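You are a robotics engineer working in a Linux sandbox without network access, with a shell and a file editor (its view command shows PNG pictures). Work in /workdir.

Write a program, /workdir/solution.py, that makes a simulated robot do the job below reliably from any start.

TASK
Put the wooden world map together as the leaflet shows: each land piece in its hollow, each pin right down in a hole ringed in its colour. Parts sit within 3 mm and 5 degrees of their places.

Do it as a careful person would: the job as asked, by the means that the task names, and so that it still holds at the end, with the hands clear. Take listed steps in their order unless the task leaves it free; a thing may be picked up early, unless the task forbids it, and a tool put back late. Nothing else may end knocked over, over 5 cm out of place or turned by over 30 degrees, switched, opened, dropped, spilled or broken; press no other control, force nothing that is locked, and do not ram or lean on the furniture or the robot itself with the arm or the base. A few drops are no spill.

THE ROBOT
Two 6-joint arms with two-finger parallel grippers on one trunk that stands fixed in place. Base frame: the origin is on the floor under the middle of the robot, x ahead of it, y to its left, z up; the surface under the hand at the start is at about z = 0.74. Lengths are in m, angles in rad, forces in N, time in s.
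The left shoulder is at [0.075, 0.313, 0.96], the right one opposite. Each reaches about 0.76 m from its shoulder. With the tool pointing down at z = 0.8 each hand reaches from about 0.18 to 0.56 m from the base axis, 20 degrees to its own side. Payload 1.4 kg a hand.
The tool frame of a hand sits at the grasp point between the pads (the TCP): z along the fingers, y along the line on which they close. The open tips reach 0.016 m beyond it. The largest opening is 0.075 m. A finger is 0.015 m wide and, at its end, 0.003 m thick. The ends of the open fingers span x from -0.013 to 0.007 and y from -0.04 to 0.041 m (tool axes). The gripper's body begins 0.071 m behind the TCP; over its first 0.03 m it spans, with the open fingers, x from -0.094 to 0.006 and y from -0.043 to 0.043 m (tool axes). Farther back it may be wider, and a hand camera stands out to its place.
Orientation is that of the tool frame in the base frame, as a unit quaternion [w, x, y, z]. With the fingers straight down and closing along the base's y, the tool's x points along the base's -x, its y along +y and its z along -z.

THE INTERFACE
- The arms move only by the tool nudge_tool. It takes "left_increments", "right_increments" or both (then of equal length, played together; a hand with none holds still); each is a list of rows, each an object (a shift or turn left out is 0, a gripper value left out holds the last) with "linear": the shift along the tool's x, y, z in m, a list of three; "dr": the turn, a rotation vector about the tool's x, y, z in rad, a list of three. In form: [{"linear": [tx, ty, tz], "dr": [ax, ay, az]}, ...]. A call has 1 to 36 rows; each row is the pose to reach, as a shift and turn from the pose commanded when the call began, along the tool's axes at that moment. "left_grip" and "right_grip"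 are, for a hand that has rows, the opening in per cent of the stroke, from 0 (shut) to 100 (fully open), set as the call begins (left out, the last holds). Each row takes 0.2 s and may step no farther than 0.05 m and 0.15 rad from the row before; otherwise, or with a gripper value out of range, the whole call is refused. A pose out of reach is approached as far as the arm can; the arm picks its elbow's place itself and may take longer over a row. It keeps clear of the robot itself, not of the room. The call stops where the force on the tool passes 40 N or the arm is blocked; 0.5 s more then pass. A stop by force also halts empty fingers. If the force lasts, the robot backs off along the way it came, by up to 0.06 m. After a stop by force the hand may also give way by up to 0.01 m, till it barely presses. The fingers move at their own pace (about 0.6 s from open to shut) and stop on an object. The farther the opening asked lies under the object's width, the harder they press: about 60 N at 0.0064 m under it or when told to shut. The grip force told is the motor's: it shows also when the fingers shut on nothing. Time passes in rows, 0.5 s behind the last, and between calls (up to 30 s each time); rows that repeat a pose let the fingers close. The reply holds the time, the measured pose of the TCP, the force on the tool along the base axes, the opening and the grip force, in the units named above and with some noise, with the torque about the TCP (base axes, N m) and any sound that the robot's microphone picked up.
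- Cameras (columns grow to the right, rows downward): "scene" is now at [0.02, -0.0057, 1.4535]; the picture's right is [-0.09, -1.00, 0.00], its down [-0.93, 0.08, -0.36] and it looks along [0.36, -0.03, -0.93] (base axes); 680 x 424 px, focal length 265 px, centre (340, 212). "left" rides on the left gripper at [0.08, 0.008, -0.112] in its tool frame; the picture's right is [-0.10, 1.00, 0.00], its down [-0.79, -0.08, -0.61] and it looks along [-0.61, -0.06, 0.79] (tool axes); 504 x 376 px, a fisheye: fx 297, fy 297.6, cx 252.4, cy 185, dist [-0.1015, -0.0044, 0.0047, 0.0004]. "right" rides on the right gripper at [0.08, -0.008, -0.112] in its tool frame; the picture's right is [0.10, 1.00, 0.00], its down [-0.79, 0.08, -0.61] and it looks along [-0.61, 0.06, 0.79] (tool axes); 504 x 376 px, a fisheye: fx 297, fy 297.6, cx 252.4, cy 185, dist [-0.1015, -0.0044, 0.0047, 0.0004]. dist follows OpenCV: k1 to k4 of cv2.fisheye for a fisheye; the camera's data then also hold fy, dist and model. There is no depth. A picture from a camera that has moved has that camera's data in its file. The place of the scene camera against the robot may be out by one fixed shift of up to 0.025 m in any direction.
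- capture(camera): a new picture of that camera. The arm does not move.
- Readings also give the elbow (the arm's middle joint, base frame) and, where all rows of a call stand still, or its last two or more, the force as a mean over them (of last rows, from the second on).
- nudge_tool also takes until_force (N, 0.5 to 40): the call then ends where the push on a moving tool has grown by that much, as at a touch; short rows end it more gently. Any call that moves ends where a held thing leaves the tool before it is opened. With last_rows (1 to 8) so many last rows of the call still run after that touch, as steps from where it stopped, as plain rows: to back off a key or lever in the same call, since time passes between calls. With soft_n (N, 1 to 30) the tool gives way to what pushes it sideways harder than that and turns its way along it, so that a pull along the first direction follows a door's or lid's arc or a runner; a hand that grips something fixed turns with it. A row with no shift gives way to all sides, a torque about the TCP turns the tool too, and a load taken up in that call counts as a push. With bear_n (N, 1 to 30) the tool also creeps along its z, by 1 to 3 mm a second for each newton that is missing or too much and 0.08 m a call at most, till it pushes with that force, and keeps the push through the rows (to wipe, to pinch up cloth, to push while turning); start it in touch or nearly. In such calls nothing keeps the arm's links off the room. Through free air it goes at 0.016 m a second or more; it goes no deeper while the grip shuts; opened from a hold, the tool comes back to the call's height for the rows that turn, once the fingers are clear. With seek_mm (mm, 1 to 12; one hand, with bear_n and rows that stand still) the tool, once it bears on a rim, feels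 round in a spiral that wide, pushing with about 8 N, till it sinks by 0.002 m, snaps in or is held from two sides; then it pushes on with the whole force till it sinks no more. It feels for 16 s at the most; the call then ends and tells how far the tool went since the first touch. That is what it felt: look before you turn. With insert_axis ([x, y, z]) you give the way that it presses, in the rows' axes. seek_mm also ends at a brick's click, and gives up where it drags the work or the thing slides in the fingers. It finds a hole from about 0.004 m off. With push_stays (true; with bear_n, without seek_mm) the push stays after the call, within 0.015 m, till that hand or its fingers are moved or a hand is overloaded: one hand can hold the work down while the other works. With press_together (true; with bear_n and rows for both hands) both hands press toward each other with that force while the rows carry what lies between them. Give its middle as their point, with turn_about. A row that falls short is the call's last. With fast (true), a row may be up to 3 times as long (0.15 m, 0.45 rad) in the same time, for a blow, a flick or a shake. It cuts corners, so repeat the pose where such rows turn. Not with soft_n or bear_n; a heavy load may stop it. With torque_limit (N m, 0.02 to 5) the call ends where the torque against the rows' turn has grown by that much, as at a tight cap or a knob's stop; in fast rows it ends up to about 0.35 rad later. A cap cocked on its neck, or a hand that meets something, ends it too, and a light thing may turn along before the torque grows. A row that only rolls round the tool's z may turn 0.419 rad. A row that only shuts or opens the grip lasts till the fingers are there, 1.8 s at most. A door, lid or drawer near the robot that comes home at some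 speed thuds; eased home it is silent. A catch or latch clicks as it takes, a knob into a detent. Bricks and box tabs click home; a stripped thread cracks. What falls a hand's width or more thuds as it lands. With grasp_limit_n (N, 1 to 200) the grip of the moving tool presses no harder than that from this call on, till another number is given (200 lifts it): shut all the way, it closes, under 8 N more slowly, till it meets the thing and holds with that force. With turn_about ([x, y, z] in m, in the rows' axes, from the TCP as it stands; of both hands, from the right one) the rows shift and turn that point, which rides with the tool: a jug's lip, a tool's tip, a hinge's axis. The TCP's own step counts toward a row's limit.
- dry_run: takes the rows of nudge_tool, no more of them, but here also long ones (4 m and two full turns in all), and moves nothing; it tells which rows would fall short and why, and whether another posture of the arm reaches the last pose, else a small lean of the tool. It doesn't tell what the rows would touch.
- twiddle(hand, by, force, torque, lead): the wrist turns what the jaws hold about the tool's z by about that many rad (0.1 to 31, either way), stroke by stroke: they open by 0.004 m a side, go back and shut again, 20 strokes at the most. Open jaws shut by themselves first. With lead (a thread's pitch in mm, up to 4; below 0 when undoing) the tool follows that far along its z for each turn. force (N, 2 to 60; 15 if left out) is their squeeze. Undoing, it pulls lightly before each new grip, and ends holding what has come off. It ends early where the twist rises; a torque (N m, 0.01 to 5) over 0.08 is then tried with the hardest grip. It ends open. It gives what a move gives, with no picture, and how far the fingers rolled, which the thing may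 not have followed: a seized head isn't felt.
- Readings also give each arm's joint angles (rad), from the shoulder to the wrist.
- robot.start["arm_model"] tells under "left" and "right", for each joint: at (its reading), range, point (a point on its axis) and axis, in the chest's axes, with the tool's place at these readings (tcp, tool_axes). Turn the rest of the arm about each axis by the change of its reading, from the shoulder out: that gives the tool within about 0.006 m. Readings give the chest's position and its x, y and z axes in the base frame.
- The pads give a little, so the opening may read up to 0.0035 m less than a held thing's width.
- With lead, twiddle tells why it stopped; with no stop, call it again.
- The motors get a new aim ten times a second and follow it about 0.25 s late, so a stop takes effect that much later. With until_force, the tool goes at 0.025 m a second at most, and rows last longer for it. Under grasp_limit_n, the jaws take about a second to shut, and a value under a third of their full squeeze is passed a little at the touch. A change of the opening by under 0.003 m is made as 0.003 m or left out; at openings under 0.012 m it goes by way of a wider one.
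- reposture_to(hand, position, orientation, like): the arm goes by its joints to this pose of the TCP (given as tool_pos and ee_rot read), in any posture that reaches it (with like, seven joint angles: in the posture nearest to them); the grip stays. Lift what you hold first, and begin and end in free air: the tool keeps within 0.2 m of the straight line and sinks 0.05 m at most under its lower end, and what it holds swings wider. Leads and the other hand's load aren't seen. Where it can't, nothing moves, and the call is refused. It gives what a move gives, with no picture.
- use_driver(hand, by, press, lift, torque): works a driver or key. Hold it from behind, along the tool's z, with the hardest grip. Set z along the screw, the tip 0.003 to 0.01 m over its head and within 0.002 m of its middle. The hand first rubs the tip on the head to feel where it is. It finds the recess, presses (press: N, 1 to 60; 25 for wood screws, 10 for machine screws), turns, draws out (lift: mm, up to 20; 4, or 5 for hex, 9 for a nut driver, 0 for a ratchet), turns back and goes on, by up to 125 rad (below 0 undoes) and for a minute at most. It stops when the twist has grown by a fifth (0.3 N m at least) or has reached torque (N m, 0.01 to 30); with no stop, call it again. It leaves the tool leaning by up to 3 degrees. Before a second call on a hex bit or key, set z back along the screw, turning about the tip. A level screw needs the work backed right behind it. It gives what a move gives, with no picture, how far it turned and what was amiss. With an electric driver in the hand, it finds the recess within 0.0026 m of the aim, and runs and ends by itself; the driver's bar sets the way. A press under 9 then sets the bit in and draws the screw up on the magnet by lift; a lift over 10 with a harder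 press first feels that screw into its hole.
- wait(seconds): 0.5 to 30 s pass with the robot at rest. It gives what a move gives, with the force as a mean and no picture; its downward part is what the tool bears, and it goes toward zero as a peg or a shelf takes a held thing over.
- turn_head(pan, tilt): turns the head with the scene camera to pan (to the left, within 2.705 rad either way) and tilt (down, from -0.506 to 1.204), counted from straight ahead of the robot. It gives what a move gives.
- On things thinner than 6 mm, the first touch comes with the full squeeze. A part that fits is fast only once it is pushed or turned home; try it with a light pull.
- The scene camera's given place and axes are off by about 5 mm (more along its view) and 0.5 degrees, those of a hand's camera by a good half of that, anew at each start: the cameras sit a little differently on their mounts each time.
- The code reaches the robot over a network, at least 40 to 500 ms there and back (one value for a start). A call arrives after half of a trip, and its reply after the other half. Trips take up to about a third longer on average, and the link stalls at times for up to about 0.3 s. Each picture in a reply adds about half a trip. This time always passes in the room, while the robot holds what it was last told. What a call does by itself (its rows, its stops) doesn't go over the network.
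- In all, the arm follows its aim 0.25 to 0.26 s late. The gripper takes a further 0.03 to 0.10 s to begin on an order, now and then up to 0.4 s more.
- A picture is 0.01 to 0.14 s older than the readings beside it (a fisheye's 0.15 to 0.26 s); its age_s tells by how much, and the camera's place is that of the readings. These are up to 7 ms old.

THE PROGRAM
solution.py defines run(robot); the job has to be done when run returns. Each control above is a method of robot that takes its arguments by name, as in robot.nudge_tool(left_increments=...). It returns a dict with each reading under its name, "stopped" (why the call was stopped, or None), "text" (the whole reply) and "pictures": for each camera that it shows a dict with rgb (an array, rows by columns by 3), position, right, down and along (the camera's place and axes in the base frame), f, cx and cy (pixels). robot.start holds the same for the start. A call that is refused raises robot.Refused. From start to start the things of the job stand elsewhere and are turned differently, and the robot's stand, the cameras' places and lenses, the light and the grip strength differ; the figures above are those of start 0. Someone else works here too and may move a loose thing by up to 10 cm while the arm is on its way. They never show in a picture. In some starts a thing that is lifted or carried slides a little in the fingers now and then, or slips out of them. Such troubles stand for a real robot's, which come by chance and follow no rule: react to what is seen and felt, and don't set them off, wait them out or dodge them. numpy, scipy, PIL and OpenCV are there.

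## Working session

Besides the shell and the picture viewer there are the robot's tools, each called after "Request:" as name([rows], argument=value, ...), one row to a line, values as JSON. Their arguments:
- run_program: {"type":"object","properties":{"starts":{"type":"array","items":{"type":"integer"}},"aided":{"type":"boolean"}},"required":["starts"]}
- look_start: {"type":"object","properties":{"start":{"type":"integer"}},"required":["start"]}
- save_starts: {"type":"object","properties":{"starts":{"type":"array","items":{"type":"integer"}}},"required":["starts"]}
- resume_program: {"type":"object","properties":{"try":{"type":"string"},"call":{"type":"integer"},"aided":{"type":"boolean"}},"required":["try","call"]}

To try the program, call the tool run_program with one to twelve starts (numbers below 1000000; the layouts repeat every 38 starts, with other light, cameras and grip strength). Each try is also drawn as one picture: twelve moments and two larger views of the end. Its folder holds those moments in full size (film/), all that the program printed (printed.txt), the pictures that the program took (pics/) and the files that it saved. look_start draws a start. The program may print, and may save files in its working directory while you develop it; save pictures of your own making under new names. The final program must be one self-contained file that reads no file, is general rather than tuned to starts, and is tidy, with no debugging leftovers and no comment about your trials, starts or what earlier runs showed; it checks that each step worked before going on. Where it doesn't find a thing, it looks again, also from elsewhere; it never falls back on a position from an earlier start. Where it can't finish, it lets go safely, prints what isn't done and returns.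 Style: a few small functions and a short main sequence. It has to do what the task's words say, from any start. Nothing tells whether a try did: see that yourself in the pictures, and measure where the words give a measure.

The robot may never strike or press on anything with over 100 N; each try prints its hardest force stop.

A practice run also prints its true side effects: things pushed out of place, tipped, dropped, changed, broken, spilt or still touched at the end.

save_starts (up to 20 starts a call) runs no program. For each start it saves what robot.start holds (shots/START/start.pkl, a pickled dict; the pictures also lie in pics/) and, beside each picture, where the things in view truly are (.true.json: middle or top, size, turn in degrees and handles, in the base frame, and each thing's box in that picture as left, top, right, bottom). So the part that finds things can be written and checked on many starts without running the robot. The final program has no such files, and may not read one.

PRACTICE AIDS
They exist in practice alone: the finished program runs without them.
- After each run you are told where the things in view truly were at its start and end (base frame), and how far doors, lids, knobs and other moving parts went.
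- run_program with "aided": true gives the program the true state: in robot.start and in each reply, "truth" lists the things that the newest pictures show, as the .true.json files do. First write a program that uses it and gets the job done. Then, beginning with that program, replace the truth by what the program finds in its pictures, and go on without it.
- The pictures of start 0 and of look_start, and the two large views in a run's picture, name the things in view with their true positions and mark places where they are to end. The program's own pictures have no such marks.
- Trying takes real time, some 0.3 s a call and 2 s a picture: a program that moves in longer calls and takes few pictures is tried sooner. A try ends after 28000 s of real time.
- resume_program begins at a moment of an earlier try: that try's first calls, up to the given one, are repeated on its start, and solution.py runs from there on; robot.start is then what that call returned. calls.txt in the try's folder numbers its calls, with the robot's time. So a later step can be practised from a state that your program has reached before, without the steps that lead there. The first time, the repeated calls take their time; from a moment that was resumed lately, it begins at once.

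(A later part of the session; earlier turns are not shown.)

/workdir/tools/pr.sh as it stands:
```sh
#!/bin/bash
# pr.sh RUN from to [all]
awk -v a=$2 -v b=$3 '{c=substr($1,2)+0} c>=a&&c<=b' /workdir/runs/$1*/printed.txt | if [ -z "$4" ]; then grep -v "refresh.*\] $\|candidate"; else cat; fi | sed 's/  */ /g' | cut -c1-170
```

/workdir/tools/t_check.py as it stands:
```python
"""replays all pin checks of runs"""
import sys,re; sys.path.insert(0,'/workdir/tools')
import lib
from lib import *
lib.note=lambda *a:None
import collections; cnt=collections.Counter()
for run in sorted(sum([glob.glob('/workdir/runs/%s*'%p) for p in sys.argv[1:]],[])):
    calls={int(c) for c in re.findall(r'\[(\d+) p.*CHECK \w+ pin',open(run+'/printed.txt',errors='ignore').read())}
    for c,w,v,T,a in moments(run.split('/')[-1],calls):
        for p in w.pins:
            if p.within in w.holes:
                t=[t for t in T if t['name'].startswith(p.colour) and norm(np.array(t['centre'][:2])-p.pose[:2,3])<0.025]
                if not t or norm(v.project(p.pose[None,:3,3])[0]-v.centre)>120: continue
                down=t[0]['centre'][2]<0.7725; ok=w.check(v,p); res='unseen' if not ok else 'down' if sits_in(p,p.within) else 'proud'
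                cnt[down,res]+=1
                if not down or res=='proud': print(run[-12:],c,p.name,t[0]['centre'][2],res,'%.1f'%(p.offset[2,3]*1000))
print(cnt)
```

```bash
cd /workdir && ls && wc -l src/* && diff -r src_v10 src | head -300
```

```text
final_033.py
pics
runs
shots
solution.py
src
src_v1
src_v10
src_v2
src_v3
src_v4
src_v5
src_v6
src_v7
src_v8
src_v9
start0
tools
v
  358 src/a_models.py
  171 src/b_vision.py
  125 src/c_find.py
  196 src/d_arm.py
  232 src/e_plan.py
  308 src/f_work.py
  377 src/g_job.py
 1767 total
diff -r src_v10/a_models.py src/a_models.py
19c19
< RIGHT_DOWN, PIN_PUSHES, TIME_ALLOWED = 0.0014, (30.0, 35.0), 6000
---
> RIGHT_DOWN, NEARLY_DOWN, PIN_PUSHES, TIME_ALLOWED = 0.0014, 0.003, (30.0, 35.0), 6000
diff -r src_v10/c_find.py src/c_find.py
78c78,79
<     """The pose of a pin that is about where it is expected, else None. In the holder's loose holes it may lean."""
---
>     """The pose of a pin that is about where it is expected, else None. In the holder or part way in, it may lean."""
>     may_lean = isinstance(pin.within, Place) and not (pin.within.colour and sits_in(pin, pin.within))
80c81
<     for search in [(spread, spans)] + [leaning] * (isinstance(pin.within, Place) and pin.within.colour is None):
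---
>     for search in [(spread, spans)] + [leaning] * may_lean:
diff -r src_v10/f_work.py src/f_work.py
216c216
<         """A pin that is askew counts as standing proud by as much as its head is aside."""
---
>         """A pin that is askew counts as standing proud by as much as its top is off. None can be sunk in the wood."""
220c220
<                 x, y, z = pin.offset[:3, 3]
---
>                 x, y, z = (shift(z=-HEAD_LENGTH) @ pin.offset @ shift(z=HEAD_LENGTH))[:3, 3]
223c223,224
<                 return True
---
>                 if z > -0.0022:
>                     return True
252c253
<         """Notes which pin stands in which hole of the holder or of a piece."""
---
>         """Notes which pin stands in which hole of the holder or of a piece. One found in a piece has to be pressed."""
262c263
<                     pin.put(hole.pose, hole)
---
>                     pin.put(hole.pose @ shift(z=0.002 if hole.colour else 0), hole)
diff -r src_v10/g_job.py src/g_job.py
186,187c186,187
< def carry(work, part, goal):
<     """Takes a part one leg toward its goal. A pin that the fingers have pushed in may stand askew, so it is pressed."""
---
> def take(work, part, goal, stops=list):
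>     """Grasps a part in a way that suits its goal; gives the arm and the place to go to next."""
189c189
<     arm, tool, width, place = first_leg(work.arms, heights, part, part.holds, goal, lambda: work.stops(part, goal))
---
>     arm, tool, width, place = first_leg(work.arms, heights, part, part.holds, goal, stops)
192a193,198
>     return arm, place
> 
> 
> def carry(work, part, goal):
>     """Takes a part one leg toward its goal."""
>     arm, place = take(work, part, goal, lambda: work.stops(part, goal))
200,201c206,214
<     if place in work.holes:
<         press_home(work, part)
---
> 
> 
> def push_on(work, pin):
>     """Takes hold of a pin that is only part way in, so that it can't tilt, and pushes it down."""
>     pin.put(settled(pin), pin.within)
>     height = min(pin.offset[2, 3], SHAFT_LENGTH - 0.003)
>     arm, hole = take(work, pin, pin.within)
>     push_in(work, arm, pin, hole, height, PIN_PUSHES)
>     let_go(arm, pin, hole)
215c228,229
<         arm.push(pin.pose[:3, 3] + [0, 0, HEAD_LENGTH], 0.007 + pin.offset[2, 3], at_height(rocking, -force))
---
>         way = 0.007 + min(pin.offset[2, 3], NEARLY_DOWN)
>         arm.push(pin.pose[:3, 3] + [0, 0, HEAD_LENGTH], way, at_height(rocking, -force))
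220,223c234,235
<     """Does the next thing that brings a part nearer to its goal, and looks whether it worked."""
<     if part.within is goal:
<         press_home(work, part)
<     else:
---
>     """Does the next things that bring a part nearer to its goal, and looks whether they worked."""
>     if part.within is not goal:
224a237,240
>     if part.within in work.holes:
>         if part.offset[2, 3] > NEARLY_DOWN:
>             push_on(work, part)
>         press_home(work, part)
```

```bash
cd /workdir && cat src/g_job.py
```

```text
# ---------------------------------------------------------------- handling the parts

def sight(work, arm, part, tool):
    """Looks at a part again; gives the tool's pose for the grasp, moved along. A pin gets lined up by the fingers."""
    before = part.pose
    if not work.refresh(arm.look(), part) or norm(misfit(part, before)[:, :2]).max() > 0.025:
        raise Setback('the %s is no longer where it was' % part.name)
    moved = part.pose @ inv(before) @ tool
    return shift(*(moved - tool)[:3, 3]) @ tool if isinstance(part, Pin) else moved


def descend(arm, tool, within):
    arm.reach(tool, within)
    note('at', to_twist(inv(tool) @ arm.tool) * 1000, ft(arm))
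    if norm(arm.tool[:3, 3] - tool[:3, 3]) > within + 0.003:
        raise Setback("the fingers of the %s hand don't get down" % arm.name)


def shut_on(arm, part, width):
    arm.grip(0)
    note('width %.1f %.1f' % (width * 1000, arm.opening * 1000))
    if not (2 * HEAD_RADIUS if isinstance(part, Pin) else width) - 0.005 < arm.opening < width + 0.003:
        arm.grip(open_width(width))
        raise Setback('the fingers missed the %s' % part.name)


def grasp(work, arm, part, tool, width):
    """Shuts the fingers on a piece or a standing pin, guided by the hand's camera."""
    tool = sight(work, arm, part, tool)
    descend(arm, shift(z=0.022) @ tool, 0.0045)
    descend(arm, sight(work, arm, part, tool), 0.0013)
    shut_on(arm, part, width)
    work.refresh(arm.look(), part.within if isinstance(part, Pin) else part)
    if isinstance(part, Pin):
        part.put(arm.tool @ lined_up(inv(arm.tool) @ part.pose))


def grasp_lying(work, arm, pin, tool, width):
    """Shuts the fingers on a lying pin. They first feel for the ground, whose height tells how far off the pin lies."""
    hold = inv(pin.pose) @ tool
    tool = sight(work, arm, pin, tool)
    arm.touch_down(tool)
    felt = shift(z=(arm.tool - tool)[2, 3] + 0.0014)
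    note('felt %.1f' % (felt[2, 3] * 1000))
    pin.put(felt @ pin.pose)
    arm.rise(HOVER)
    tool = sight(work, arm, pin, felt @ tool)
    descend(arm, shift(z=0.018) @ tool, 0.0045)
    descend(arm, tool, 0.0013)
    shut_on(arm, pin, width)
    pin.put(shift(*(tool - arm.tool)[:3, 3]) @ arm.tool @ inv(hold))


def lined_up(pin_in_hand):
    """A pin's pose in the tool frame once the pads have squared it and centred it between them."""
    axis, middle = pin_in_hand[:3, 2], (pin_in_hand @ shift(z=HEAD_LENGTH / 2))[:3, 3]
    return from_twist([*middle * [1, 0, 1], *np.cross(axis, axis * [1, 0, 1])]) @ shift(*-middle) @ pin_in_hand


def pose_for(work, arm, part, place):
    """The part's pose in a place, relative to that, which suits the way it is held."""
    holds, heights = (inv(part.offset)[None], np.array([arm.opening])), height_map(work.things(but=arm))
    for leeway in (0, 0.002, 0.004):
        tools, costs = grasp_costs(arm, heights, part, place.pose, holds, leeway)
        if np.isfinite(costs[0]):
            return inv(place.pose) @ tools[0] @ part.offset
    raise Setback("the %s can't be put into the %s as it is held" % (part.name, place.name))


def compare(work, arm, part, place):
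    """Measures the held part and its place in one picture; tells whether the place is still there.

    A pin, or a pale piece high in front of the leaflet, may not stand out; it is then taken to be held as before.
    """
    view = arm.look()
    seen = work.refresh(view, part) or isinstance(part, Pin) or work.refresh(view, part, [0.006] * 3 + [0.2] * 3)
    high_up = (part.pose - place.pose)[2, 3] > 0.018
    if arm.opening < 0.005 or not (seen or high_up or work.refresh(view, part, least_share=0.3)):
        raise Setback('the %s has slipped in the fingers' % part.name)
    return work.refresh(view, place)


def hover(work, arm, part, place):
    """Brings the held part over its place; gives the pose that it is to have in there."""
    for _ in range(3):
        seat = pose_for(work, arm, part, place)
        work.travel(arm, shift(z=place.depth + 0.02) @ place.pose @ seat @ inv(part.offset))
        if compare(work, arm, part, place):
            return seat
        if not (work.confirm if place in work.holes else work.locate)(place.within):
            break
    raise Setback('the %s is not to be seen' % place.name)


def lower(arm, part, target, heights, force=0.0):
    """Takes the held part to each height above a target in turn, then bears straight down on it with a light force."""
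    aims = arm.joints_for(shift(z=heights) @ target @ inv(part.offset))
    arm.go([*aims, aims[-1] + arm.lead(part.pose[:3, 3], [0, 0, -force])], 0.004)


def measure(work, arm, part, place, seat):
    """How far the held part is from its seat, along the base's axes."""
    if not compare(work, arm, part, place):
        raise Setback('the %s is not to be seen' % place.name)
    note('INSERT', part.name, misfit(part, place.pose @ seat).mean(0) * 1000, to_twist(inv(place.pose @ seat) @ part.pose)[3:] * 1000, ft(arm), truth(part))
    return misfit(part, place.pose @ seat).mean(0)


def spiral(attempt, size):
    """How far beside its place to aim a part: not at all at first, then ever farther and to all sides."""
    return size * np.sqrt(max(attempt - 1, 0)) * circle(13)[0][5 * attempt % 13]


def has_dropped_in(arm, piece, off):
    """Whether a held piece with this misfit is in its hollow, as deep as the fingertips beside it let it go."""
    tips = apply(inv(piece.offset), hand_cloud(arm.opening)[0])[:, 2].min()
    off = off - [0, 0, np.clip(SEA_LAYER - tips, 0, 0.001)]
    ray = (piece.pose - arm.tool @ arm.mount)[:3, 3]
    return norm(apparent(off[None], ray))[0] < 0.002 and off[2] < HOLLOW_DEPTH - 0.0012


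def fit_piece(work, arm, piece, hollow, seat):
    """Lowers the held piece into its hollow. After a landing on the rim it is lifted and aimed anew."""
    target = hollow.pose @ seat
    lower(arm, piece, target, [hollow.depth + 0.003])
    off = measure(work, arm, piece, hollow, seat)
    floor = np.clip(hollow.depth + 0.004 - off[2], -0.004, 0)
    for attempt in range(14):
        yaw = heading(inv(hollow.pose @ seat) @ piece.pose)
        target = shift(*0.8 * (spiral(attempt, 0.0004) - off[:2])) @ target @ turn('z', -0.8 * yaw)
        lower(arm, piece, target, (hollow.depth + 0.008, floor + hollow.depth - 0.001, floor - 0.008))
        off = measure(work, arm, piece, hollow, seat)
        if has_dropped_in(arm, piece, off):
            return
    raise Setback("%s doesn't go into its hollow" % piece.name)


def push_in(work, arm, pin, hole, height, forces):
    """Pushes the held pin down from a height; tells whether it may be let go, as it is in or its hole has moved.

    If it doesn't sink, it stands on the rim, and the rim's height tells how far from the camera it truly is.
    """
    for force in forces:
        arm.push(pin.pose[:3, 3], height, [[0, 0, -force]] * 5)
        if not compare(work, arm, pin, hole):
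            return True
        off = misfit(pin, hole.pose)[0]
        note('INSERT', pin.name, off * 1000, 'pushed', truth(pin))
        if norm(off[:2]) > 0.008 or off[2] < max(height - 0.002, 0.6 * hole.depth):
            return norm(off[:2]) < 0.008
    sunk, ray = hole.depth - off[2], (pin.pose - arm.tool @ arm.mount)[:3, 3]
    if abs(sunk) < 0.004:
        pin.put(shift(*sunk * ray * ray[2] / (ray @ ray)) @ pin.pose, arm)
    return sunk > 0.004


def stick_pin(work, arm, pin, hole, seat):
    """Sets the held pin's point into a hole and pushes it in. After a landing on the rim it is aimed anew."""
    target, lean, forces = hole.pose @ seat, arm.tool[:2, 2], PIN_PUSHES if hole.colour else (2.0,)
    lower(arm, pin, target, [hole.depth + 0.003])
    off = measure(work, arm, pin, hole, seat)
    rim = hole.depth + np.clip(hole.depth + 0.003 - off[2], -0.007, 0.003)
    for attempt in range(14):
        target = shift(*0.8 * (spiral(attempt, 0.0015) - 0.004 * lean * (lean @ lean) - off[:2])) @ target
        lower(arm, pin, target, (hole.depth + 0.01, rim - 0.001, rim - 0.005), forces[0] / 6)
        off = measure(work, arm, pin, hole, seat)
        entered = off[2] < hole.depth + min(0.0004 * attempt - 0.002, 0) and norm(off[:2]) < 0.006
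        if entered and push_in(work, arm, pin, hole, off[2], forces):
            return
        arm.rise(max(hole.depth - off[2], 0) + 0.01)
        if norm(off[:2]) > 0.008:
            lower(arm, pin, target, (hole.depth + 0.01, hole.depth + 0.003))
            off = measure(work, arm, pin, hole, seat)
    raise Setback("the %s doesn't go into the %s" % (pin.name, hole.name))


def let_go(arm, part, place=None):
    part.put(part.pose, place)
    arm.play([arm.joints] * 2)
    arm.grip(open_width(arm.opening))
    arm.rise(HOVER)


def take(work, part, goal, stops=list):
    """Grasps a part in a way that suits its goal; gives the arm and the place to go to next."""
    heights = height_map(thing for thing in work.things() if thing is not part)
    arm, tool, width, place = first_leg(work.arms, heights, part, part.holds, goal, stops)
    work.travel(arm, shift(z=HOVER) @ tool, open_width(width))
    (grasp_lying if isinstance(part, Pin) and part.within is None else grasp)(work, arm, part, tool, width)
    part.put(part.pose, arm)
    return arm, place


def carry(work, part, goal):
    """Takes a part one leg toward its goal."""
    arm, place = take(work, part, goal, lambda: work.stops(part, goal))
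    work.lift(arm, 0.04)
    seat = hover(work, arm, part, place)
    if place.depth:
        (stick_pin if isinstance(part, Pin) else fit_piece)(work, arm, part, place, seat)
    else:
        arm.touch_down(place.pose @ seat @ inv(part.offset))
    let_go(arm, part, place if place.depth else None)


def push_on(work, pin):
    """Takes hold of a pin that is only part way in, so that it can't tilt, and pushes it down."""
    pin.put(settled(pin), pin.within)
    height = min(pin.offset[2, 3], SHAFT_LENGTH - 0.003)
    arm, hole = take(work, pin, pin.within)
    push_in(work, arm, pin, hole, height, PIN_PUSHES)
    let_go(arm, pin, hole)


def press_home(work, pin):
    """Presses on a pin's head with the shut fingertips, rocking them a little so that it settles upright."""
    pin.put(settled(pin), pin.within)
    heights = height_map(work.things(but=pin))
    arm, tool, *_ = first_leg(work.arms, heights, pin, columns(ways_to_press()), pin.within)
    work.travel(arm, shift(z=0.03) @ tool, 0.0)
    before = pin.pose
    if work.refresh(arm.look(), pin.within):
        arm.reach(shift(*(pin.pose - before)[:3, 3] + [0, 0, 0.004]) @ tool, 0.0013)
        rocking = 7 * np.array([[0, 0], *circle(5)[0], [1, 0], [0, 0]])
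        force = min(PIN_PUSHES) if sits_in(pin, pin.within) else max(PIN_PUSHES)
        way = 0.007 + min(pin.offset[2, 3], NEARLY_DOWN)
        arm.push(pin.pose[:3, 3] + [0, 0, HEAD_LENGTH], way, at_height(rocking, -force))
        arm.rise(0.03)


def advance(work, part, goal):
    """Does the next things that bring a part nearer to its goal, and looks whether they worked."""
    if part.within is not goal:
        carry(work, part, goal)
    if part.within in work.holes:
        if part.offset[2, 3] > NEARLY_DOWN:
            push_on(work, part)
        press_home(work, part)
    if part.within is not None and not work.confirm(part):
        raise Setback("the %s doesn't sit right" % part.name)


def put_aside(work, arm, part):
    """Sets a part down, as it is held, on a free spot of the table in easy reach."""
    spots = work.free_spots(part, np.array([0.4, 0.4 * arm.side]), 0.04)
    down = shift(*spots.T, TABLE - apply(part.pose, part.cloud)[:, 2].min())[:, None]
    tools = (down @ turn('z', [0, 0.8, -0.8, 1.6, -1.6]) @ shift(*-part.pose[:2, 3]) @ arm.tool).reshape(-1, 4, 4)
    tools = tools[np.isfinite(posture_cost(arm, tools))]
    tools = tools[clearance(height_map(work.things(but=arm)), tools, hand_cloud(open_width(arm.opening))) > -0.006]
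    if not len(tools):
        raise Setback('there is no room to put the %s down' % part.name)
    work.travel(arm, shift(z=0.04) @ tools[0])
    arm.touch_down(tools[0])
    let_go(arm, part)


def free_hands(work):
    """After a setback: lifts the hands clear, and puts down what they still hold."""
    for arm in list(work.unparked):
        part = work.part_in(arm)
        if part is None:
            arm.grip(arm.opening + 0.006)
        work.lift(arm, max(TABLE + 0.1 - arm.tool[2, 3], 0))
        if part is not None and arm.opening > 0.005:
            put_aside(work, arm, part)
        elif part is not None:
            part.put(levelled(part.pose, TABLE + part.thick) @ part.under_top)


def bring(work, part, goal):
    """Takes a part to its goal. After a setback it is looked for and taken up anew, maybe with another hold."""
    troubled = False
    for _ in range(8):
        try:
            if troubled or any(work.part_in(arm) for arm in work.arms):
                free_hands(work)
            if troubled and goal in work.holes and goal.is_in(work.board):
                work.confirm(goal.within)
            if work.time_is_up() or not goal.is_in(work.board):
                return
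            if (troubled or part.within is None) and not work.locate(part):
                return
            if not sits_in(part, goal):
                advance(work, part, goal)
            if sits_in(part, goal):
                return
            troubled = False
        except Setback as setback:
            note('SETBACK', setback)
            part.holds[2] += work.chance.uniform(0, 0.7, len(part.holds[2]))
            troubled = True
    if isinstance(part, Pin) and part.within is None:
        part.put(None)


# ---------------------------------------------------------------- the job

def get_bearings(work):
    for pan in (0, 0.3, -0.3):
        try:
            work.survey(pan)
            work.calibrate()
            work.survey()
            work.locate(work.holder)
            for pin in work.pins:
                if pin.pose is None:
                    work.locate(pin)
            return True
        except Setback as setback:
            print('Looking again:', setback)
    return False


def place_pieces(work):
    for piece in work.pieces:
        if piece.within is not piece.hollow:
            bring(work, piece, piece.hollow)
    return all(piece.within is piece.hollow for piece in work.pieces)


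def place_pins(work):
    """Fills the holes farthest from the holder first, while no pins stand in the way of the leaning hand."""
    holes = [hole for hole in work.holes if hole.is_in(work.board)]
    source = work.board if work.holder.pose is None else work.holder
    done = []
    for hole in sorted(holes, key=lambda hole: -norm(hole.pose[:2, 3] - source.pose[:2, 3])):
        pins = [pin for pin in work.pins if pin.colour == hole.colour and pin.within not in done]
        pin = min(pins, key=lambda pin: (pin.within is not hole, pin.within in work.holes, pin.pose is None))
        if work.part_in(hole) in (None, pin) and not sits_in(pin, hole):
            bring(work, pin, hole)
        if not hole.is_in(work.board):
            return
        done.append(hole)


def inspect(work):
    """Looks at every piece and its pins once more; what doesn't sit right counts as loose again."""
    for piece in work.pieces:
        if piece.within is piece.hollow:
            parts = [piece] + [pin for pin in work.pins if pin.is_in(piece)]
            for view in work.views_of(piece.pose[:3, 3], 1, SIDE_LOOK):
                parts = [part for part in parts if not work.check(view, part)]
                work.count_pins(view, piece)
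            for part in parts:
                if part.is_in(work.board):
                    work.confirm(part)


def undone(work):
    loose = [piece.name for piece in work.pieces if piece.within is not piece.hollow]
    return loose + ['the %s pin of %s' % (hole.colour, hole.within.name) for hole in work.holes
                    if not any(sits_in(pin, hole) for pin in work.pins)]


def clear_off(work):
    """Puts down whatever is still held and takes both arms away from the map."""
    for _ in range(3):
        with contextlib.suppress(Setback):
            free_hands(work)
            work.park()
            return


def run(robot):
    work = Workplace(robot)
    for attempt in range(4 if get_bearings(work) else 0):
        with contextlib.suppress(Setback):
            if place_pieces(work) or attempt:
                place_pins(work)
            free_hands(work)
            inspect(work)
            if not undone(work):
                break
    clear_off(work)
    print('Not done: ' + ', '.join(undone(work)) if undone(work) else 'The map is complete.')
```

```bash
cd /workdir && cat src/f_work.py
```

```text
# ---------------------------------------------------------------- the workplace

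class Workplace:
    """The two arms, and what is known of the things on the table."""

    def __init__(self, robot):
        self.robot = robot
        self.arms = [Arm(robot, 'left', 1), Arm(robot, 'right', -1)]
        self.board, self.holder, self.leaflet = Board(), Slab('pin holder', **HOLDER), Leaflet()
        self.pieces = self.board.pieces
        self.holes = [hole for piece in self.pieces for hole in piece.holes]
        self.pins = [Pin(hole.colour) for hole in self.holes]
        self.unparked, self.head_error, self.head_doubt, self.not_table = list(self.arms), np.eye(4), 0.0, None
        self.chance = np.random.default_rng(0)
        for part in self.pieces + self.pins:
            part.holds = columns(ways_to_hold_pin() if part in self.pins else ways_to_hold_piece(part))

    def things(self, but=False):
        """Everything whose pose is known, but for a thing and what is in it."""
        things = [self.board, self.leaflet, self.holder, *self.pieces, *self.pins]
        return [thing for thing in things if thing.pose is not None and not thing.is_in(but)]

    def time_is_up(self):
        return max(arm.time for arm in self.arms) > TIME_ALLOWED

    def part_in(self, place):
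        return next((part for part in self.pieces + self.pins if part.within is place), None)

    def found_loose(self, thing, pose):
        """Notes where a thing lies. The holder looks the same either way round, so it is taken to have turned least."""
        turned_round = thing is self.holder and thing.pose is not None and pose[:2, 0] @ thing.pose[:2, 0] < 0
        thing.put(pose @ turn('z', np.pi * turned_round))

    def free_spots(self, part, toward, room):
        """Spots of bare table with some room round a part, first those on its way toward a point."""
        taken = [self.not_table] + [apply(thing.pose, thing.cloud[::7])[:, :2] for thing in self.things(but=part)]
        spots = np.mgrid[0.22:0.62:0.02, -0.6:0.61:0.02].reshape(2, -1).T
        spots = spots[KDTree(np.vstack(taken)).query(spots)[0] > norm(part.cloud).max() + room]
        return spots[np.argsort(norm(spots - part.pose[:2, 3]) + 1.5 * norm(spots - toward[:2]))]

    def stops(self, part, goal):
        """Places where a part can wait on its way: spots of bare table and, for a pin, free holes of the holder."""
        chosen = []
        for spot in self.free_spots(part, goal.pose[:3, 3], 0.025):
            if len(chosen) < 20 and all(norm(spot - other) > 0.055 for other in chosen):
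                chosen.append(spot)
        places = [Place('spot on the table', shift(*spot, TABLE + part.thick) @ turn('z', direction) @ part.under_top)
                  for spot in chosen for direction in np.radians(np.arange(0, 360, 45))]
        holes = self.holder.holes if isinstance(part, Pin) and self.holder.pose is not None else []
        return places + [hole for hole in holes if self.part_in(hole) is None]

    # ------------------------------------------------------------ moving about

    def bulk(self, arm, opening):
        """Points on a hand and on what it holds, each with the gap that it should keep."""
        points, gaps = hand_cloud(opening)
        load = [apply(inv(arm.tool) @ part.pose, part.cloud[::5]) for part in self.things() if part.is_in(arm)]
        points = np.vstack([points, *load])
        return points, np.pad(gaps, (0, len(points) - len(gaps)))

    def lift(self, arm, height):
        arm.rise(height, way_out(arm, height_map(self.things(but=arm)), height, self.bulk(arm, arm.opening)))

    def travel(self, arm, goal, opening=None, margin=0.012):
        """Takes an arm to a pose clear of everything, with the other arm out of the way."""
        self.park(but=arm)
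        self.unparked = [arm]
        cloud = self.bulk(arm, max(arm.opening, opening or 0))
        corners = free_path(arm, height_map(self.things(but=arm)), goal, cloud, margin)
        if corners is None:
            raise Setback('no free way for the %s arm' % arm.name)
        arm.follow(corners, 0.025 if self.part_in(arm) else 0.035, opening)

    def park(self, but=None):
        for arm in [arm for arm in self.unparked if arm is not but]:
            others, self.unparked = [other for other in self.unparked if other is not arm], []
            try:
                self.travel(arm, arm.tool_at(np.array([1.7 * arm.side, -0.15, 1.9, 1.3, 0, 0])), margin=0.04)
            except Setback:
                self.unparked = others + [arm]
                raise
            self.unparked = others

    def views_of(self, point, count, best_leans=LEANS):
        """Up to so many pictures of a point from a hand's camera, each from another side."""
        arms = [arm for arm in self.arms if self.part_in(arm)] or self.arms
        arms = sorted(arms, key=lambda arm: norm(arm.base[:2, 3] - point[:2]))
        for leans, arm, swing in itertools.product((best_leans, LEANS), arms, (0, 1.2, -1.2, 0.6, -0.6)):
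            poses = viewpoints(arm, height_map(self.things(but=arm)), [point], (0.22, 0.26, 0.3), [swing], leans, 0.035)
            if len(poses) and not self.time_is_up():
                self.travel(arm, poses[0], None if self.part_in(arm) else STROKE, margin=0.03)
                yield arm.look()
                count -= 1
                if not count:
                    return

    # ------------------------------------------------------------ getting the bearings

    def survey(self, pan=0.0):
        """Finds the board, the leaflet and the loose wooden parts roughly, in a picture from the head."""
        self.park()
        self.robot.turn_head(pan=pan, tilt=1.1)
        view = View(self.robot.capture(camera='scene')['pictures']['scene'])
        view.pose, view.grey = self.head_error @ view.pose, view.table_grey()
        seen = find_board(view, self.board, (0.4, 0), 0.3, np.radians(np.arange(0, 360, 4)), 0.01)
        if seen is None:
            raise Setback('the board is not to be seen')
        if self.board.pose is None or norm(misfit(self.board, seen)).max() > self.head_doubt:
            self.board.put(levelled(seen))
        correction = self.board.pose @ inv(seen)
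        view.pose, self.head_error, self.head_doubt = correction @ view.pose, correction @ self.head_error, 0.015
        self.leaflet.put(find_leaflet(view, self.leaflet, self.board))
        plate = Thing('base plate', np.eye(4))
        plate.cloud = at_height(filled(BASE_PLATE, 0.003), PLATE_TOP)
        loose = [slab for slab in [*self.pieces, self.holder] if slab.within is None]
        for slab, pose in share_out(view, loose, [plate, self.board, self.leaflet]).items():
            self.found_loose(slab, pose)
        places, colours, _ = view.flatten((0.4, 0), (0.35, 0.8), TABLE, 0.01)
        grey = (norm(view.tints(colours)) < 0.1) & (abs(np.log(colours / view.grey + 0.01).mean(-1) + 0.2) < 0.5)
        covered = view.sample(cv2.dilate(view.hidden_by(self.things()), np.ones((5, 5))), view.project(places)) > 0
        self.not_table = places[~grey & ~covered][:, :2]
        note('survey', [(t.name[:5], t.pose[:2, 3].round(3).tolist()) for t in self.things()])
        return view

    def calibrate(self):
        """Looks at the board from many postures, to learn its place and how far each arm is off its readings."""
        sightings = []
        for arm in self.arms:
            targets = apply(self.board.pose, np.array([[east, 0, BOARD_TOP] for east in (-0.13, 0, 0.13)]))
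            poses = viewpoints(arm, height_map(self.things()), targets, (0.3, 0.23), (0, -0.7, 0.7, -1.4, 1.4),
                               (0.1, -0.15, 0.5), 0.045)
            joints, pictures, greys, visited = arm.joints_for(poses), [], [], [0]
            while len(visited) < 8:
                visited.append(norm((joints[:, None] - joints[visited]) * [1, 1, 1, 1, 1, 0.4]).min(1).argmax())
            for k in visited[:1] + sorted(visited[1:], key=lambda k: joints[k, 5]):
                self.travel(arm, poses[k], STROKE, margin=0.04)
                view = arm.look()
                pictures.append(view.rgb)
                greys.append(view.table_grey(self.things()))
                seen = find_board(view, self.board, self.board.pose[:2, 3], 0.07,
                                  heading(self.board.pose) + np.radians(np.arange(-9, 10, 3)), 0.08)
                if seen is not None:
                    sightings.append((arm, arm.joints, inv(view.pose) @ seen))
                    self.explain(sightings)
            arm.find_mount(np.mean(pictures, 0))
            arm.grey = np.exp(np.log(greys).mean(0))
        self.head_doubt = 0.05
        enough = all(sum(sighting[0] is arm for sighting in sightings) >= 5 for arm in self.arms)
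        if not enough or self.explain(sightings) > 3:
            raise Setback("the pictures of the board don't agree")

    def explain(self, sightings):
        """Fits the board's place and the arms' slack to the sightings; gives how much is left unexplained."""
        spread = np.tile([0.05] * 6 + [0.015] * 4, 2)
        start = np.concatenate([self.board.pose[:2, 3], [heading(self.board.pose)], *(arm.slack for arm in self.arms)])
        groups = [(arm, *map(np.array, zip(*(sighting[1:] for sighting in sightings if sighting[0] is arm))))
                  for arm in self.arms if any(sighting[0] is arm for sighting in sightings)]

        def misses(values):
            self.board.put(shift(*values[:2], TABLE) @ turn('z', values[2]))
            self.arms[0].slack, self.arms[1].slack = np.split(values[3:], 2)
            ahead = shift(0, -0.05, 0.2)
            off = [to_twist(inv(ahead) @ seen @ inv(self.board.pose) @ arm.tool_at(joints) @ arm.mount @ ahead)
                   for arm, joints, seen in groups]
            return np.append(np.vstack(off) / ([0.001] * 3 + [0.005] * 3), values[3:] / spread)

        left = misses(least_squares(misses, start, loss='soft_l1', x_scale=0.01).x)
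        if len(sightings) > 14: note('explain', np.sqrt(np.mean(left[:-len(spread)] ** 2)))
        return np.sqrt(np.mean(left[:-len(spread)] ** 2))

    # ------------------------------------------------------------ finding things with a hand's camera

    def refresh(self, view, thing, spread=None, least_share=0.55):
        """Corrects the pose of a thing, and first of what it is in, by a picture; tells whether it was there."""
        if not isinstance(thing, Thing):
            return True
        if not self.refresh(view, thing.within, least_share=0.25 if thing in self.pieces else least_share):
            return False
        if isinstance(thing, Place):
            return True
        pose, usual, spans = expectation(thing)
        if isinstance(thing, Pin):
            pose = find_pin(view, thing, pose, spread or usual, spans)
            seen = pose is not None
            if not seen: note('  refresh', thing.name, 'UNSEEN')
        else:
            hide = [part for part in self.things()
                    if part is not thing and (part in self.pins or part.within in self.arms)]
            pose, share = fit_near(view, thing, pose, spread or usual, spans, hide)
            seen = share > least_share
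        if seen:
            thing.put(pose, thing.within)
        return seen

    def check(self, view, part):
        """Measures how a part sits in the place that it was put in; tells whether it is in there."""
        if (self.check_pin if isinstance(part, Pin) else self.check_piece)(view, part, part.within):
            return True
        part.offset = np.eye(4)
        return False

    def check_piece(self, view, piece, hollow):
        piece.offset = np.eye(4)
        if not self.refresh(view, piece, [0.002, 0.002, 0.003, 0.03, 0.03, 0.03, 0.2]):
            return False
        off = apparent(misfit(piece, hollow.pose), (piece.pose - view.pose)[:3, 3])
        note('CHECK', piece.name, misfit(piece, hollow.pose).mean(0) * 1000, 'app %.1f top %.1f' % (norm(off.mean(0)) * 1000, off[:, 2].max() * 1000), truth(piece))
        piece.offset[2, 3] = 0
        self.refresh(view, piece)
        piece.put(settled(piece), hollow)
        return norm(off.mean(0)) < 0.0021 and off[:, 2].max() < 0.0022

    def check_pin(self, view, pin, hole):
        """A pin that is askew counts as standing proud by as much as its top is off. None can be sunk in the wood."""
        for height in (0, 0.006):
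            pin.offset = shift(z=height)
            if self.refresh(view, pin, [0.0003, 0.0003, 0.004, 0.005, 0.005, 0.005, 0.5]):
                x, y, z = (shift(z=-HEAD_LENGTH) @ pin.offset @ shift(z=HEAD_LENGTH))[:3, 3]
                pin.offset = shift(z=norm([x, y, max(z + TOP_ROUNDING, 0)]))
                note('CHECK', pin.name, np.array([x, y, z]) * 1000, 'proud %.1f' % (pin.offset[2, 3] * 1000), truth(pin))
                if z > -0.0022:
                    return True
        return False

    def recognise(self, view, thing, point):
        """Searches a picture round a point for a thing, wherever and however it may lie there."""
        if thing is self.board:
            directions = heading(thing.pose) + np.radians(np.arange(-45, 46, 3))
            seen = find_board(view, thing, point[:2], 0.13, directions, 0.02)
            if seen is not None:
                thing.put(seen)
            return seen is not None
        at_holder = (thing in self.pins and self.holder.pose is not None
                     and norm(self.holder.pose[:2, 3] - point[:2]) < 0.1 and self.recognise(view, self.holder, point))
        if at_holder and thing.within in self.holder.holes:
            return True
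        others = [other for other in self.things(but=thing) if other is not self.leaflet]
        sure = [other for other in others if other.is_in(self.board)] + [self.holder] * bool(at_holder)
        hide = [other for other in [*self.pins, *self.holes] if other.pose is not None and other is not thing]
        pose = find_loose(view, thing, point, (height_map(others), height_map(sure)), hide * (thing in self.pins))
        if pose is None:
            return False
        self.found_loose(thing, pose)
        if norm(self.leaflet.cloud[:, :2] - (inv(self.leaflet.pose) @ pose)[:2, 3]).min() < 0.1:
            self.refresh(view, self.leaflet, least_share=0.75)
        if thing is self.holder:
            self.count_pins(view, thing)
        return True

    def count_pins(self, view, slab):
        """Notes which pin stands in which hole of the holder or of a piece. One found in a piece has to be pressed."""
        for hole in slab.holes:
            known = self.part_in(hole)
            if view.sample(view.blind, view.project(apply(hole.pose, self.pins[0].cloud))[None]).mean() > 0.3:
                continue
            if known is not None and slab is self.holder and not view.shows_colour(known, hole.pose):
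                known.put(None)
            for pin in self.pins:
                missing = pin.pose is None and hole.colour in (pin.colour, None)
                if missing and self.part_in(hole) is None and view.shows_colour(pin, hole.pose):
                    pin.put(hole.pose @ shift(z=0.002 if hole.colour else 0), hole)
        note('pins', [self.part_in(hole) and self.part_in(hole).colour for hole in slab.holes])

    def places_to_look(self, thing):
        """Where a thing was last, then where the head sees it, then all over the table; each with its looks."""
        last = None if thing.pose is None else thing.pose[:3, 3]
        if last is not None:
            yield last, 3
        if isinstance(thing, Pin):
            thing.put(None)
        for pan in (0, 0.5, -0.5):
            view = self.survey(pan)
            if isinstance(thing, Pin):
                found = view.matches(thing, (0.45, 0), (0.3, 0.7), TABLE, 8, self.things(but=thing))
                points = [pose[:3, 3] for score, pose in found if score > 0.1 and in_reach(pose)][:2]
                yield from ((point, 3) for point in points)
                if self.holder.pose is not None:
                    yield self.holder.pose[:3, 3], 2
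            elif thing.pose is not None:
                yield thing.pose[:3, 3], 2
        sweep = at_height(np.mgrid[0.24:0.65:0.19, -0.63:0.64:0.18].reshape(2, -1).T, TABLE)
        for point in sweep if last is None else sorted(sweep, key=lambda point: norm(point - last)):
            yield point, 1

    def is_seen_in_place(self, part, looks):
        views = () if part.pose is None else self.views_of(part.pose[:3, 3], looks, SIDE_LOOK)
        return any(self.check(view, part) for view in views)

    def confirm(self, part):
        """Looks whether a part is still in its place, which may itself have been moved; if not, it counts as loose."""
        if self.is_seen_in_place(part, 2):
            return True
        self.locate(self.board if part.is_in(self.board) else part.within.within)
        if self.is_seen_in_place(part, 3):
            return True
        part.put(part.pose)
        return False

    def locate(self, thing):
        """Finds a thing with a hand's camera; tells whether it did."""
        if isinstance(thing.within, Place) and self.confirm(thing):
            return True
        for point, looks in self.places_to_look(thing):
            if any(self.recognise(view, thing, point) for view in self.views_of(point, looks)):
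                return True
        return False
```

```bash
cd /workdir && cat src/d_arm.py; cat tools/build.py; ls runs | tail -30
```

```text
# ---------------------------------------------------------------- the arms

JOINT_LOW = np.array([-2.4, -1.2, 0.36, -1.5, -1.5, -2.03])
JOINT_HIGH = np.array([2.4, 2.0, 3.0, 1.51, 1.5, 2.03])
STIFFNESS, LONGEST_LEAD, LOW_LIFT = np.array([80, 80, 80, 10, 10, 10]), 0.21, 0.02
UPPER_ARM, FOREARM, ELBOW_SET = 0.264, np.hypot(0.245, 0.06), np.arctan2(0.06, 0.245)
HAND = FLIP @ shift(0.044, 0, 0.1663)


def forward(base, joints):
    """The tool's pose for the joints: waist, shoulder, elbow, wrist pitch, wrist side and roll."""
    waist, shoulder, elbow, pitch, side, roll = np.moveaxis(joints, -1, 0)
    return (base @ turn('z', waist) @ shift(0.02) @ turn('y', shoulder) @ shift(z=UPPER_ARM)
            @ turn('y', elbow - np.pi / 2) @ shift(0.245, 0, 0.06) @ turn('y', pitch - np.pi / 2) @ shift(z=-0.074)
            @ turn('x', side) @ turn('z', roll) @ HAND)


def backward(base, tool):
    """The joints for a pose of the tool; beyond its reach the arm is given as stretched."""
    wrist = inv(base) @ tool @ inv(HAND)
    waist = np.arctan2(wrist[..., 1, 3], wrist[..., 0, 3])
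    wrist = turn('z', -waist) @ wrist
    tilt = np.arctan2(wrist[..., 0, 2], wrist[..., 2, 2])
    out, up = wrist[..., 0, 3] - 0.02 + 0.074 * np.sin(tilt), wrist[..., 2, 3] + 0.074 * np.cos(tilt)
    stretch = (out ** 2 + up ** 2 - UPPER_ARM ** 2 - FOREARM ** 2) / (2 * UPPER_ARM * FOREARM)
    bend = np.arccos(np.clip(stretch, -1, 0.995))
    shoulder = np.arctan2(out, up) - np.arctan2(FOREARM * np.sin(bend), UPPER_ARM + FOREARM * np.cos(bend))
    return np.stack([waist, shoulder, bend + ELBOW_SET, tilt + np.pi - shoulder - bend - ELBOW_SET,
                     -np.arcsin(np.clip(wrist[..., 1, 2], -1, 1)), np.arctan2(wrist[..., 1, 0], wrist[..., 1, 1])], -1)


def within_limits(path):
    return np.clip(np.reshape(path, (-1, 6)), JOINT_LOW - 0.02, JOINT_HIGH + 0.02)


def joint_error(joints, slack):
    """How far the true joints lie from their readings: six offsets, and four that grow with the arm's weight."""
    _, shoulder, elbow, pitch, side, _ = np.moveaxis(joints, -1, 0)
    hand = np.sin(shoulder + elbow + pitch)
    forearm = np.sin(shoulder + elbow - ELBOW_SET) + 0.4 * hand
    weight = [0 * hand, 0.8 * np.sin(shoulder) + 0.5 * forearm, forearm, hand * np.cos(side), -np.sin(side), 0 * hand]
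    return slack[:6] + np.stack(weight, -1) * [0, *slack[6:10], 0]


class Arm:
    """One arm with its gripper and camera. Joints are as the motors read them; tool poses are the true ones."""

    def __init__(self, robot, name, side):
        self.robot, self.name, self.side, self.base = robot, name, side, shift(*ARM_FOOT * [1, side, 1])
        self.slack = np.zeros(10)
        self.take(robot.start)
        self.aim, self.adrift = self.joints, False
        self.mount = inv(forward(self.base, self.joints)) @ View(robot.start['pictures'][name]).pose
        self.grey = None

    def take(self, reply):
        position, orientation, like = (reply[self.name + key] for key in ('_tool_pos', '_ee_rot', '_joint angles'))
        pose = shift(*position)
        pose[:3, :3] = Rotation.from_quat(np.roll(orientation, -1)).as_matrix()
        self.readings = dict(position=position, orientation=orientation, like=like)
        self.joints, self.opening, self.time = backward(self.base, pose), reply[self.name + '_width'], reply['time_s']

    def tool_at(self, joints):
        return forward(self.base, joints + joint_error(joints, self.slack))

    def joints_for(self, tool):
        true = backward(self.base, tool)
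        return true - joint_error(true - joint_error(true, self.slack), self.slack)

    @property
    def tool(self):
        return self.tool_at(self.joints)

    pose = tool

    def rows(self, path):
        """As many of a list of joint aims as go into one call, as its rows."""
        twists = to_twist(inv(forward(self.base, self.aim)) @ forward(self.base, path[:36]))
        twists = itertools.takewhile(lambda twist: norm(twist[3:]) < 2.5, twists)
        return [dict(linear=twist[:3].tolist(), dr=twist[3:].tolist()) for twist in twists]

    def play(self, path, opening=None):
        """Runs through a list of joint aims, one to a row, as far as they are in reach."""
        grip = {} if opening is None else {self.name + '_grip': float(np.clip(100 * opening / STROKE, 0, 100))}
        path = within_limits(path)
        while len(path):
            rows = self.rows(path)
            try:
                reply = self.robot.nudge_tool(**{self.name + '_increments': rows}, **grip)
            except self.robot.Refused as refusal:
                raise Setback('a move of the %s arm was refused: %s' % (self.name, refusal))
            self.take(reply)
            short = re.search(r'out of reach.*?row (\d+)', reply['text'])
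            self.aim, path = (path[int(short[1]) - 1], []) if short else (path[len(rows) - 1], path[len(rows):])
            self.adrift |= bool(short or reply['stopped'])
            if short: note('SHORT', short[0])
            if reply['stopped']:
                self.aim = self.joints
                raise Setback('the %s arm stopped: %s' % (self.name, reply['stopped']))

    def can_play(self, path):
        reply = self.robot.dry_run(**{self.name + '_increments': self.rows(within_limits(path))})
        return 'every row is in reach' in reply['text']

    def settle(self):
        """Makes the pose that the arm has its aim, so that the robot's command and this record of it agree again."""
        self.aim, self.adrift = self.joints, False
        with contextlib.suppress(self.robot.Refused):
            self.take(self.robot.reposture_to(hand=self.name, **self.readings))

    def between(self, start, goal, step):
        """Joint aims from start to goal that move the tool by no more than a step each."""
        poses = forward(self.base, np.linspace(start, goal, 21))
        twists = to_twist(inv(poses[:-1]) @ poses[1:])
        count = int(20 * max(norm(twists[:, :3]).max() / step, norm(twists[:, 3:]).max() / 0.13)) + 1
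        return np.linspace(start, goal, count + 1)[1:]

    def go(self, goals, step, opening=None):
        path = [self.aim]
        for goal in goals:
            path += [*self.between(path[-1], goal, step), goal]
        self.play(path[1:], opening)

    def follow(self, corners, step, opening=None):
        """Goes through free air, where the arm must end near its aim; if it doesn't, it starts afresh from there."""
        self.go(corners, step, opening)
        off = norm(to_twist(inv(self.tool) @ self.tool_at(within_limits(corners)[-1])) * [1, 1, 1, 0.35, 0.35, 0.35])
        if self.adrift or off > 0.011:
            note('RESYNC %.1f' % (off * 1000), self.adrift)
            self.settle()
            self.go(corners[-2 if off > 0.04 else -1:], step, opening)

    def reach(self, tool, within):
        """Moves straight to a pose and corrects for the soft joints until the readings are near enough."""
        goal = self.joints_for(tool)
        self.go([goal], 0.012)
        for _ in range(3):
            if norm((self.tool[:3, 3] - tool[:3, 3]) * [1, 1, 0.7]) > within:
                self.play([goal + np.clip(self.aim - goal + 0.7 * (goal - self.joints), -0.025, 0.025)] * 2)

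    def rise(self, height, aside=(0, 0)):
        low = min(height / 2, LOW_LIFT)
        way = np.array([[0, 0, 0], [0, 0, 0.4 * low], [0, 0, low], [*aside, low], [*aside, height]])
        self.follow(self.joints_for(shift(*way.T) @ self.tool), 0.01)

    def touch_down(self, tool):
        """Goes down past a pose, step by step, until the hand sinks no more; then eases off."""
        for depth in (0.004, 0.009, 0.014, 0.019):
            height = self.tool[2, 3]
            self.go([self.joints_for(shift(z=-depth) @ tool)], 0.007)
            if height - self.tool[2, 3] < 0.002:
                break
        self.play([self.joints] * 2)

    def lead(self, point, forces):
        """How far each soft joint has to be aimed beyond its place to exert each of the forces at a point."""
        nudges = self.tool_at(self.joints + 1e-4 * np.eye(6)) @ inv(self.tool)
        levers = (apply(nudges, point[None])[:, 0] - point) / 1e-4
        beyond = np.array(forces) @ levers.T / STIFFNESS
        return beyond * LONGEST_LEAD / max(norm(beyond @ levers).max(), LONGEST_LEAD)

    def push(self, point, way, forces):
        """Moves down a short way, exerts the forces in turn as far as the arm's reach allows, and eases off again."""
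        down, leads = self.joints_for(shift(z=-way) @ self.tool), self.lead(point, forces)
        steps = [0.008, 0.012] + [0.03] * len(forces)
        for share in (1, 0.85, 0.7, 0.55, 0.4):
            corners = [self.aim, down, *down + share * leads, down + leads[-1] / 6]
            path = np.vstack([self.between(*leg) for leg in zip(corners, corners[1:], steps)])
            if self.can_play(path):
                break
        with contextlib.suppress(Setback):
            self.play(path)
            note('PUSHED', share, (self.aim - self.joints) * 1000, ft(self), len(path))
            self.go([self.joints], 0.006)

    def grip(self, opening):
        self.play([self.aim] * 4, opening)

    def look(self):
        view = View(self.robot.capture(camera=self.name)['pictures'][self.name], self.tool @ self.mount)
        view.cover_hand(self.tool, self.opening)
        view.grey = self.grey
        return view

    def find_mount(self, rgb):
        """Learns from the fingers' outlines in a picture where the camera truly sits on the hand."""
        view = View(dict(self.robot.start['pictures'][self.name], rgb=rgb), self.mount)
        fingers = finger_edges(self.opening)
        fits = [view.fit(lambda eye: fingers, shift(x, y, -0.7 * x), [0.01] * 3 + [0.004] * 3, (8, 6, 4, 3, 2))
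                for x, y in itertools.product((0, -0.005, 0.005), repeat=2)]
        tool, share = max(fits, key=lambda fit: fit[1])
        note('mount', self.name, share, to_twist(tool) * 1000)
        if share > 0.7:
            self.mount = inv(tool) @ self.mount

import sys,glob,re,argparse,pickle,base64
p=argparse.ArgumentParser(); p.add_argument('exp',nargs='*'); p.add_argument('--final',action='store_true'); p.add_argument('--resume',nargs=2)
p.add_argument('--calls',type=int,default=750); p.add_argument('--setbacks',type=int,default=8); A=p.parse_args()
s=''.join(open(f).read() for f in sorted(glob.glob('/workdir/src/[a-z]_*.py')))
if A.final:
    s=''.join(l for l in s.splitlines(True) if not re.search(r'(^\s*|: )note\(',l))
else:
    s+='\nMAX_CALLS, MAX_SETBACKS, RESUME = %d, %d, None\n'%(A.calls,A.setbacks)
    if A.resume:
        st=pickle.load(open(glob.glob(f'/workdir/runs/{A.resume[0]}*')[0]+'/states.pkl','rb'))[int(A.resume[1])]
        s+='import pickle, base64\nRESUME = pickle.loads(base64.b64decode(%r))\n'%base64.b64encode(pickle.dumps(st))
    s+=open('/workdir/tools/shim.py').read()
    for a in A.exp: s+='\n'+open(a).read()
compile(s,'solution.py','exec')
open('/workdir/solution.py','w').write(s.rstrip('\n')+'\n'); print(len(s.splitlines()),'lines')
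033_start471
033_start473
033_start478
034_start457
035_start495
035_start497
035_start502
035_start514
035_start515
035_start521
035_start522
035_start523
035_start524
035_start525
035_start526
035_start528
036_start528
037_start514
038_start540
038_start543
038_start544
038_start550
038_start552
038_start555
038_start556
038_start557
038_start558
038_start559
038_start566
038_start567
```

```bash
cd /workdir && cp -r src src_v11 && python tools/build.py --resume 038_start567 317 --calls 450 --setbacks 6 && cat tools/shim.py && cat tools/pr.sh && cat tools/t_check.py
```

```text
Traceback (most recent call last):
  File "/workdir/tools/build.py", line 10, in <module>
    st=pickle.load(open(glob.glob(f'/workdir/runs/{A.resume[0]}*')[0]+'/states.pkl','rb'))[int(A.resume[1])]
       ~~~~~~~~~~~~~~~~~~~~~~~~~~~~~~~~~~~~~~~~~~~~~~~~~~~~~~~~~~~~~~~~~~~~~~~~~~~~~~~~~~~^^^^^^^^^^^^^^^^^^
KeyError: 317
```

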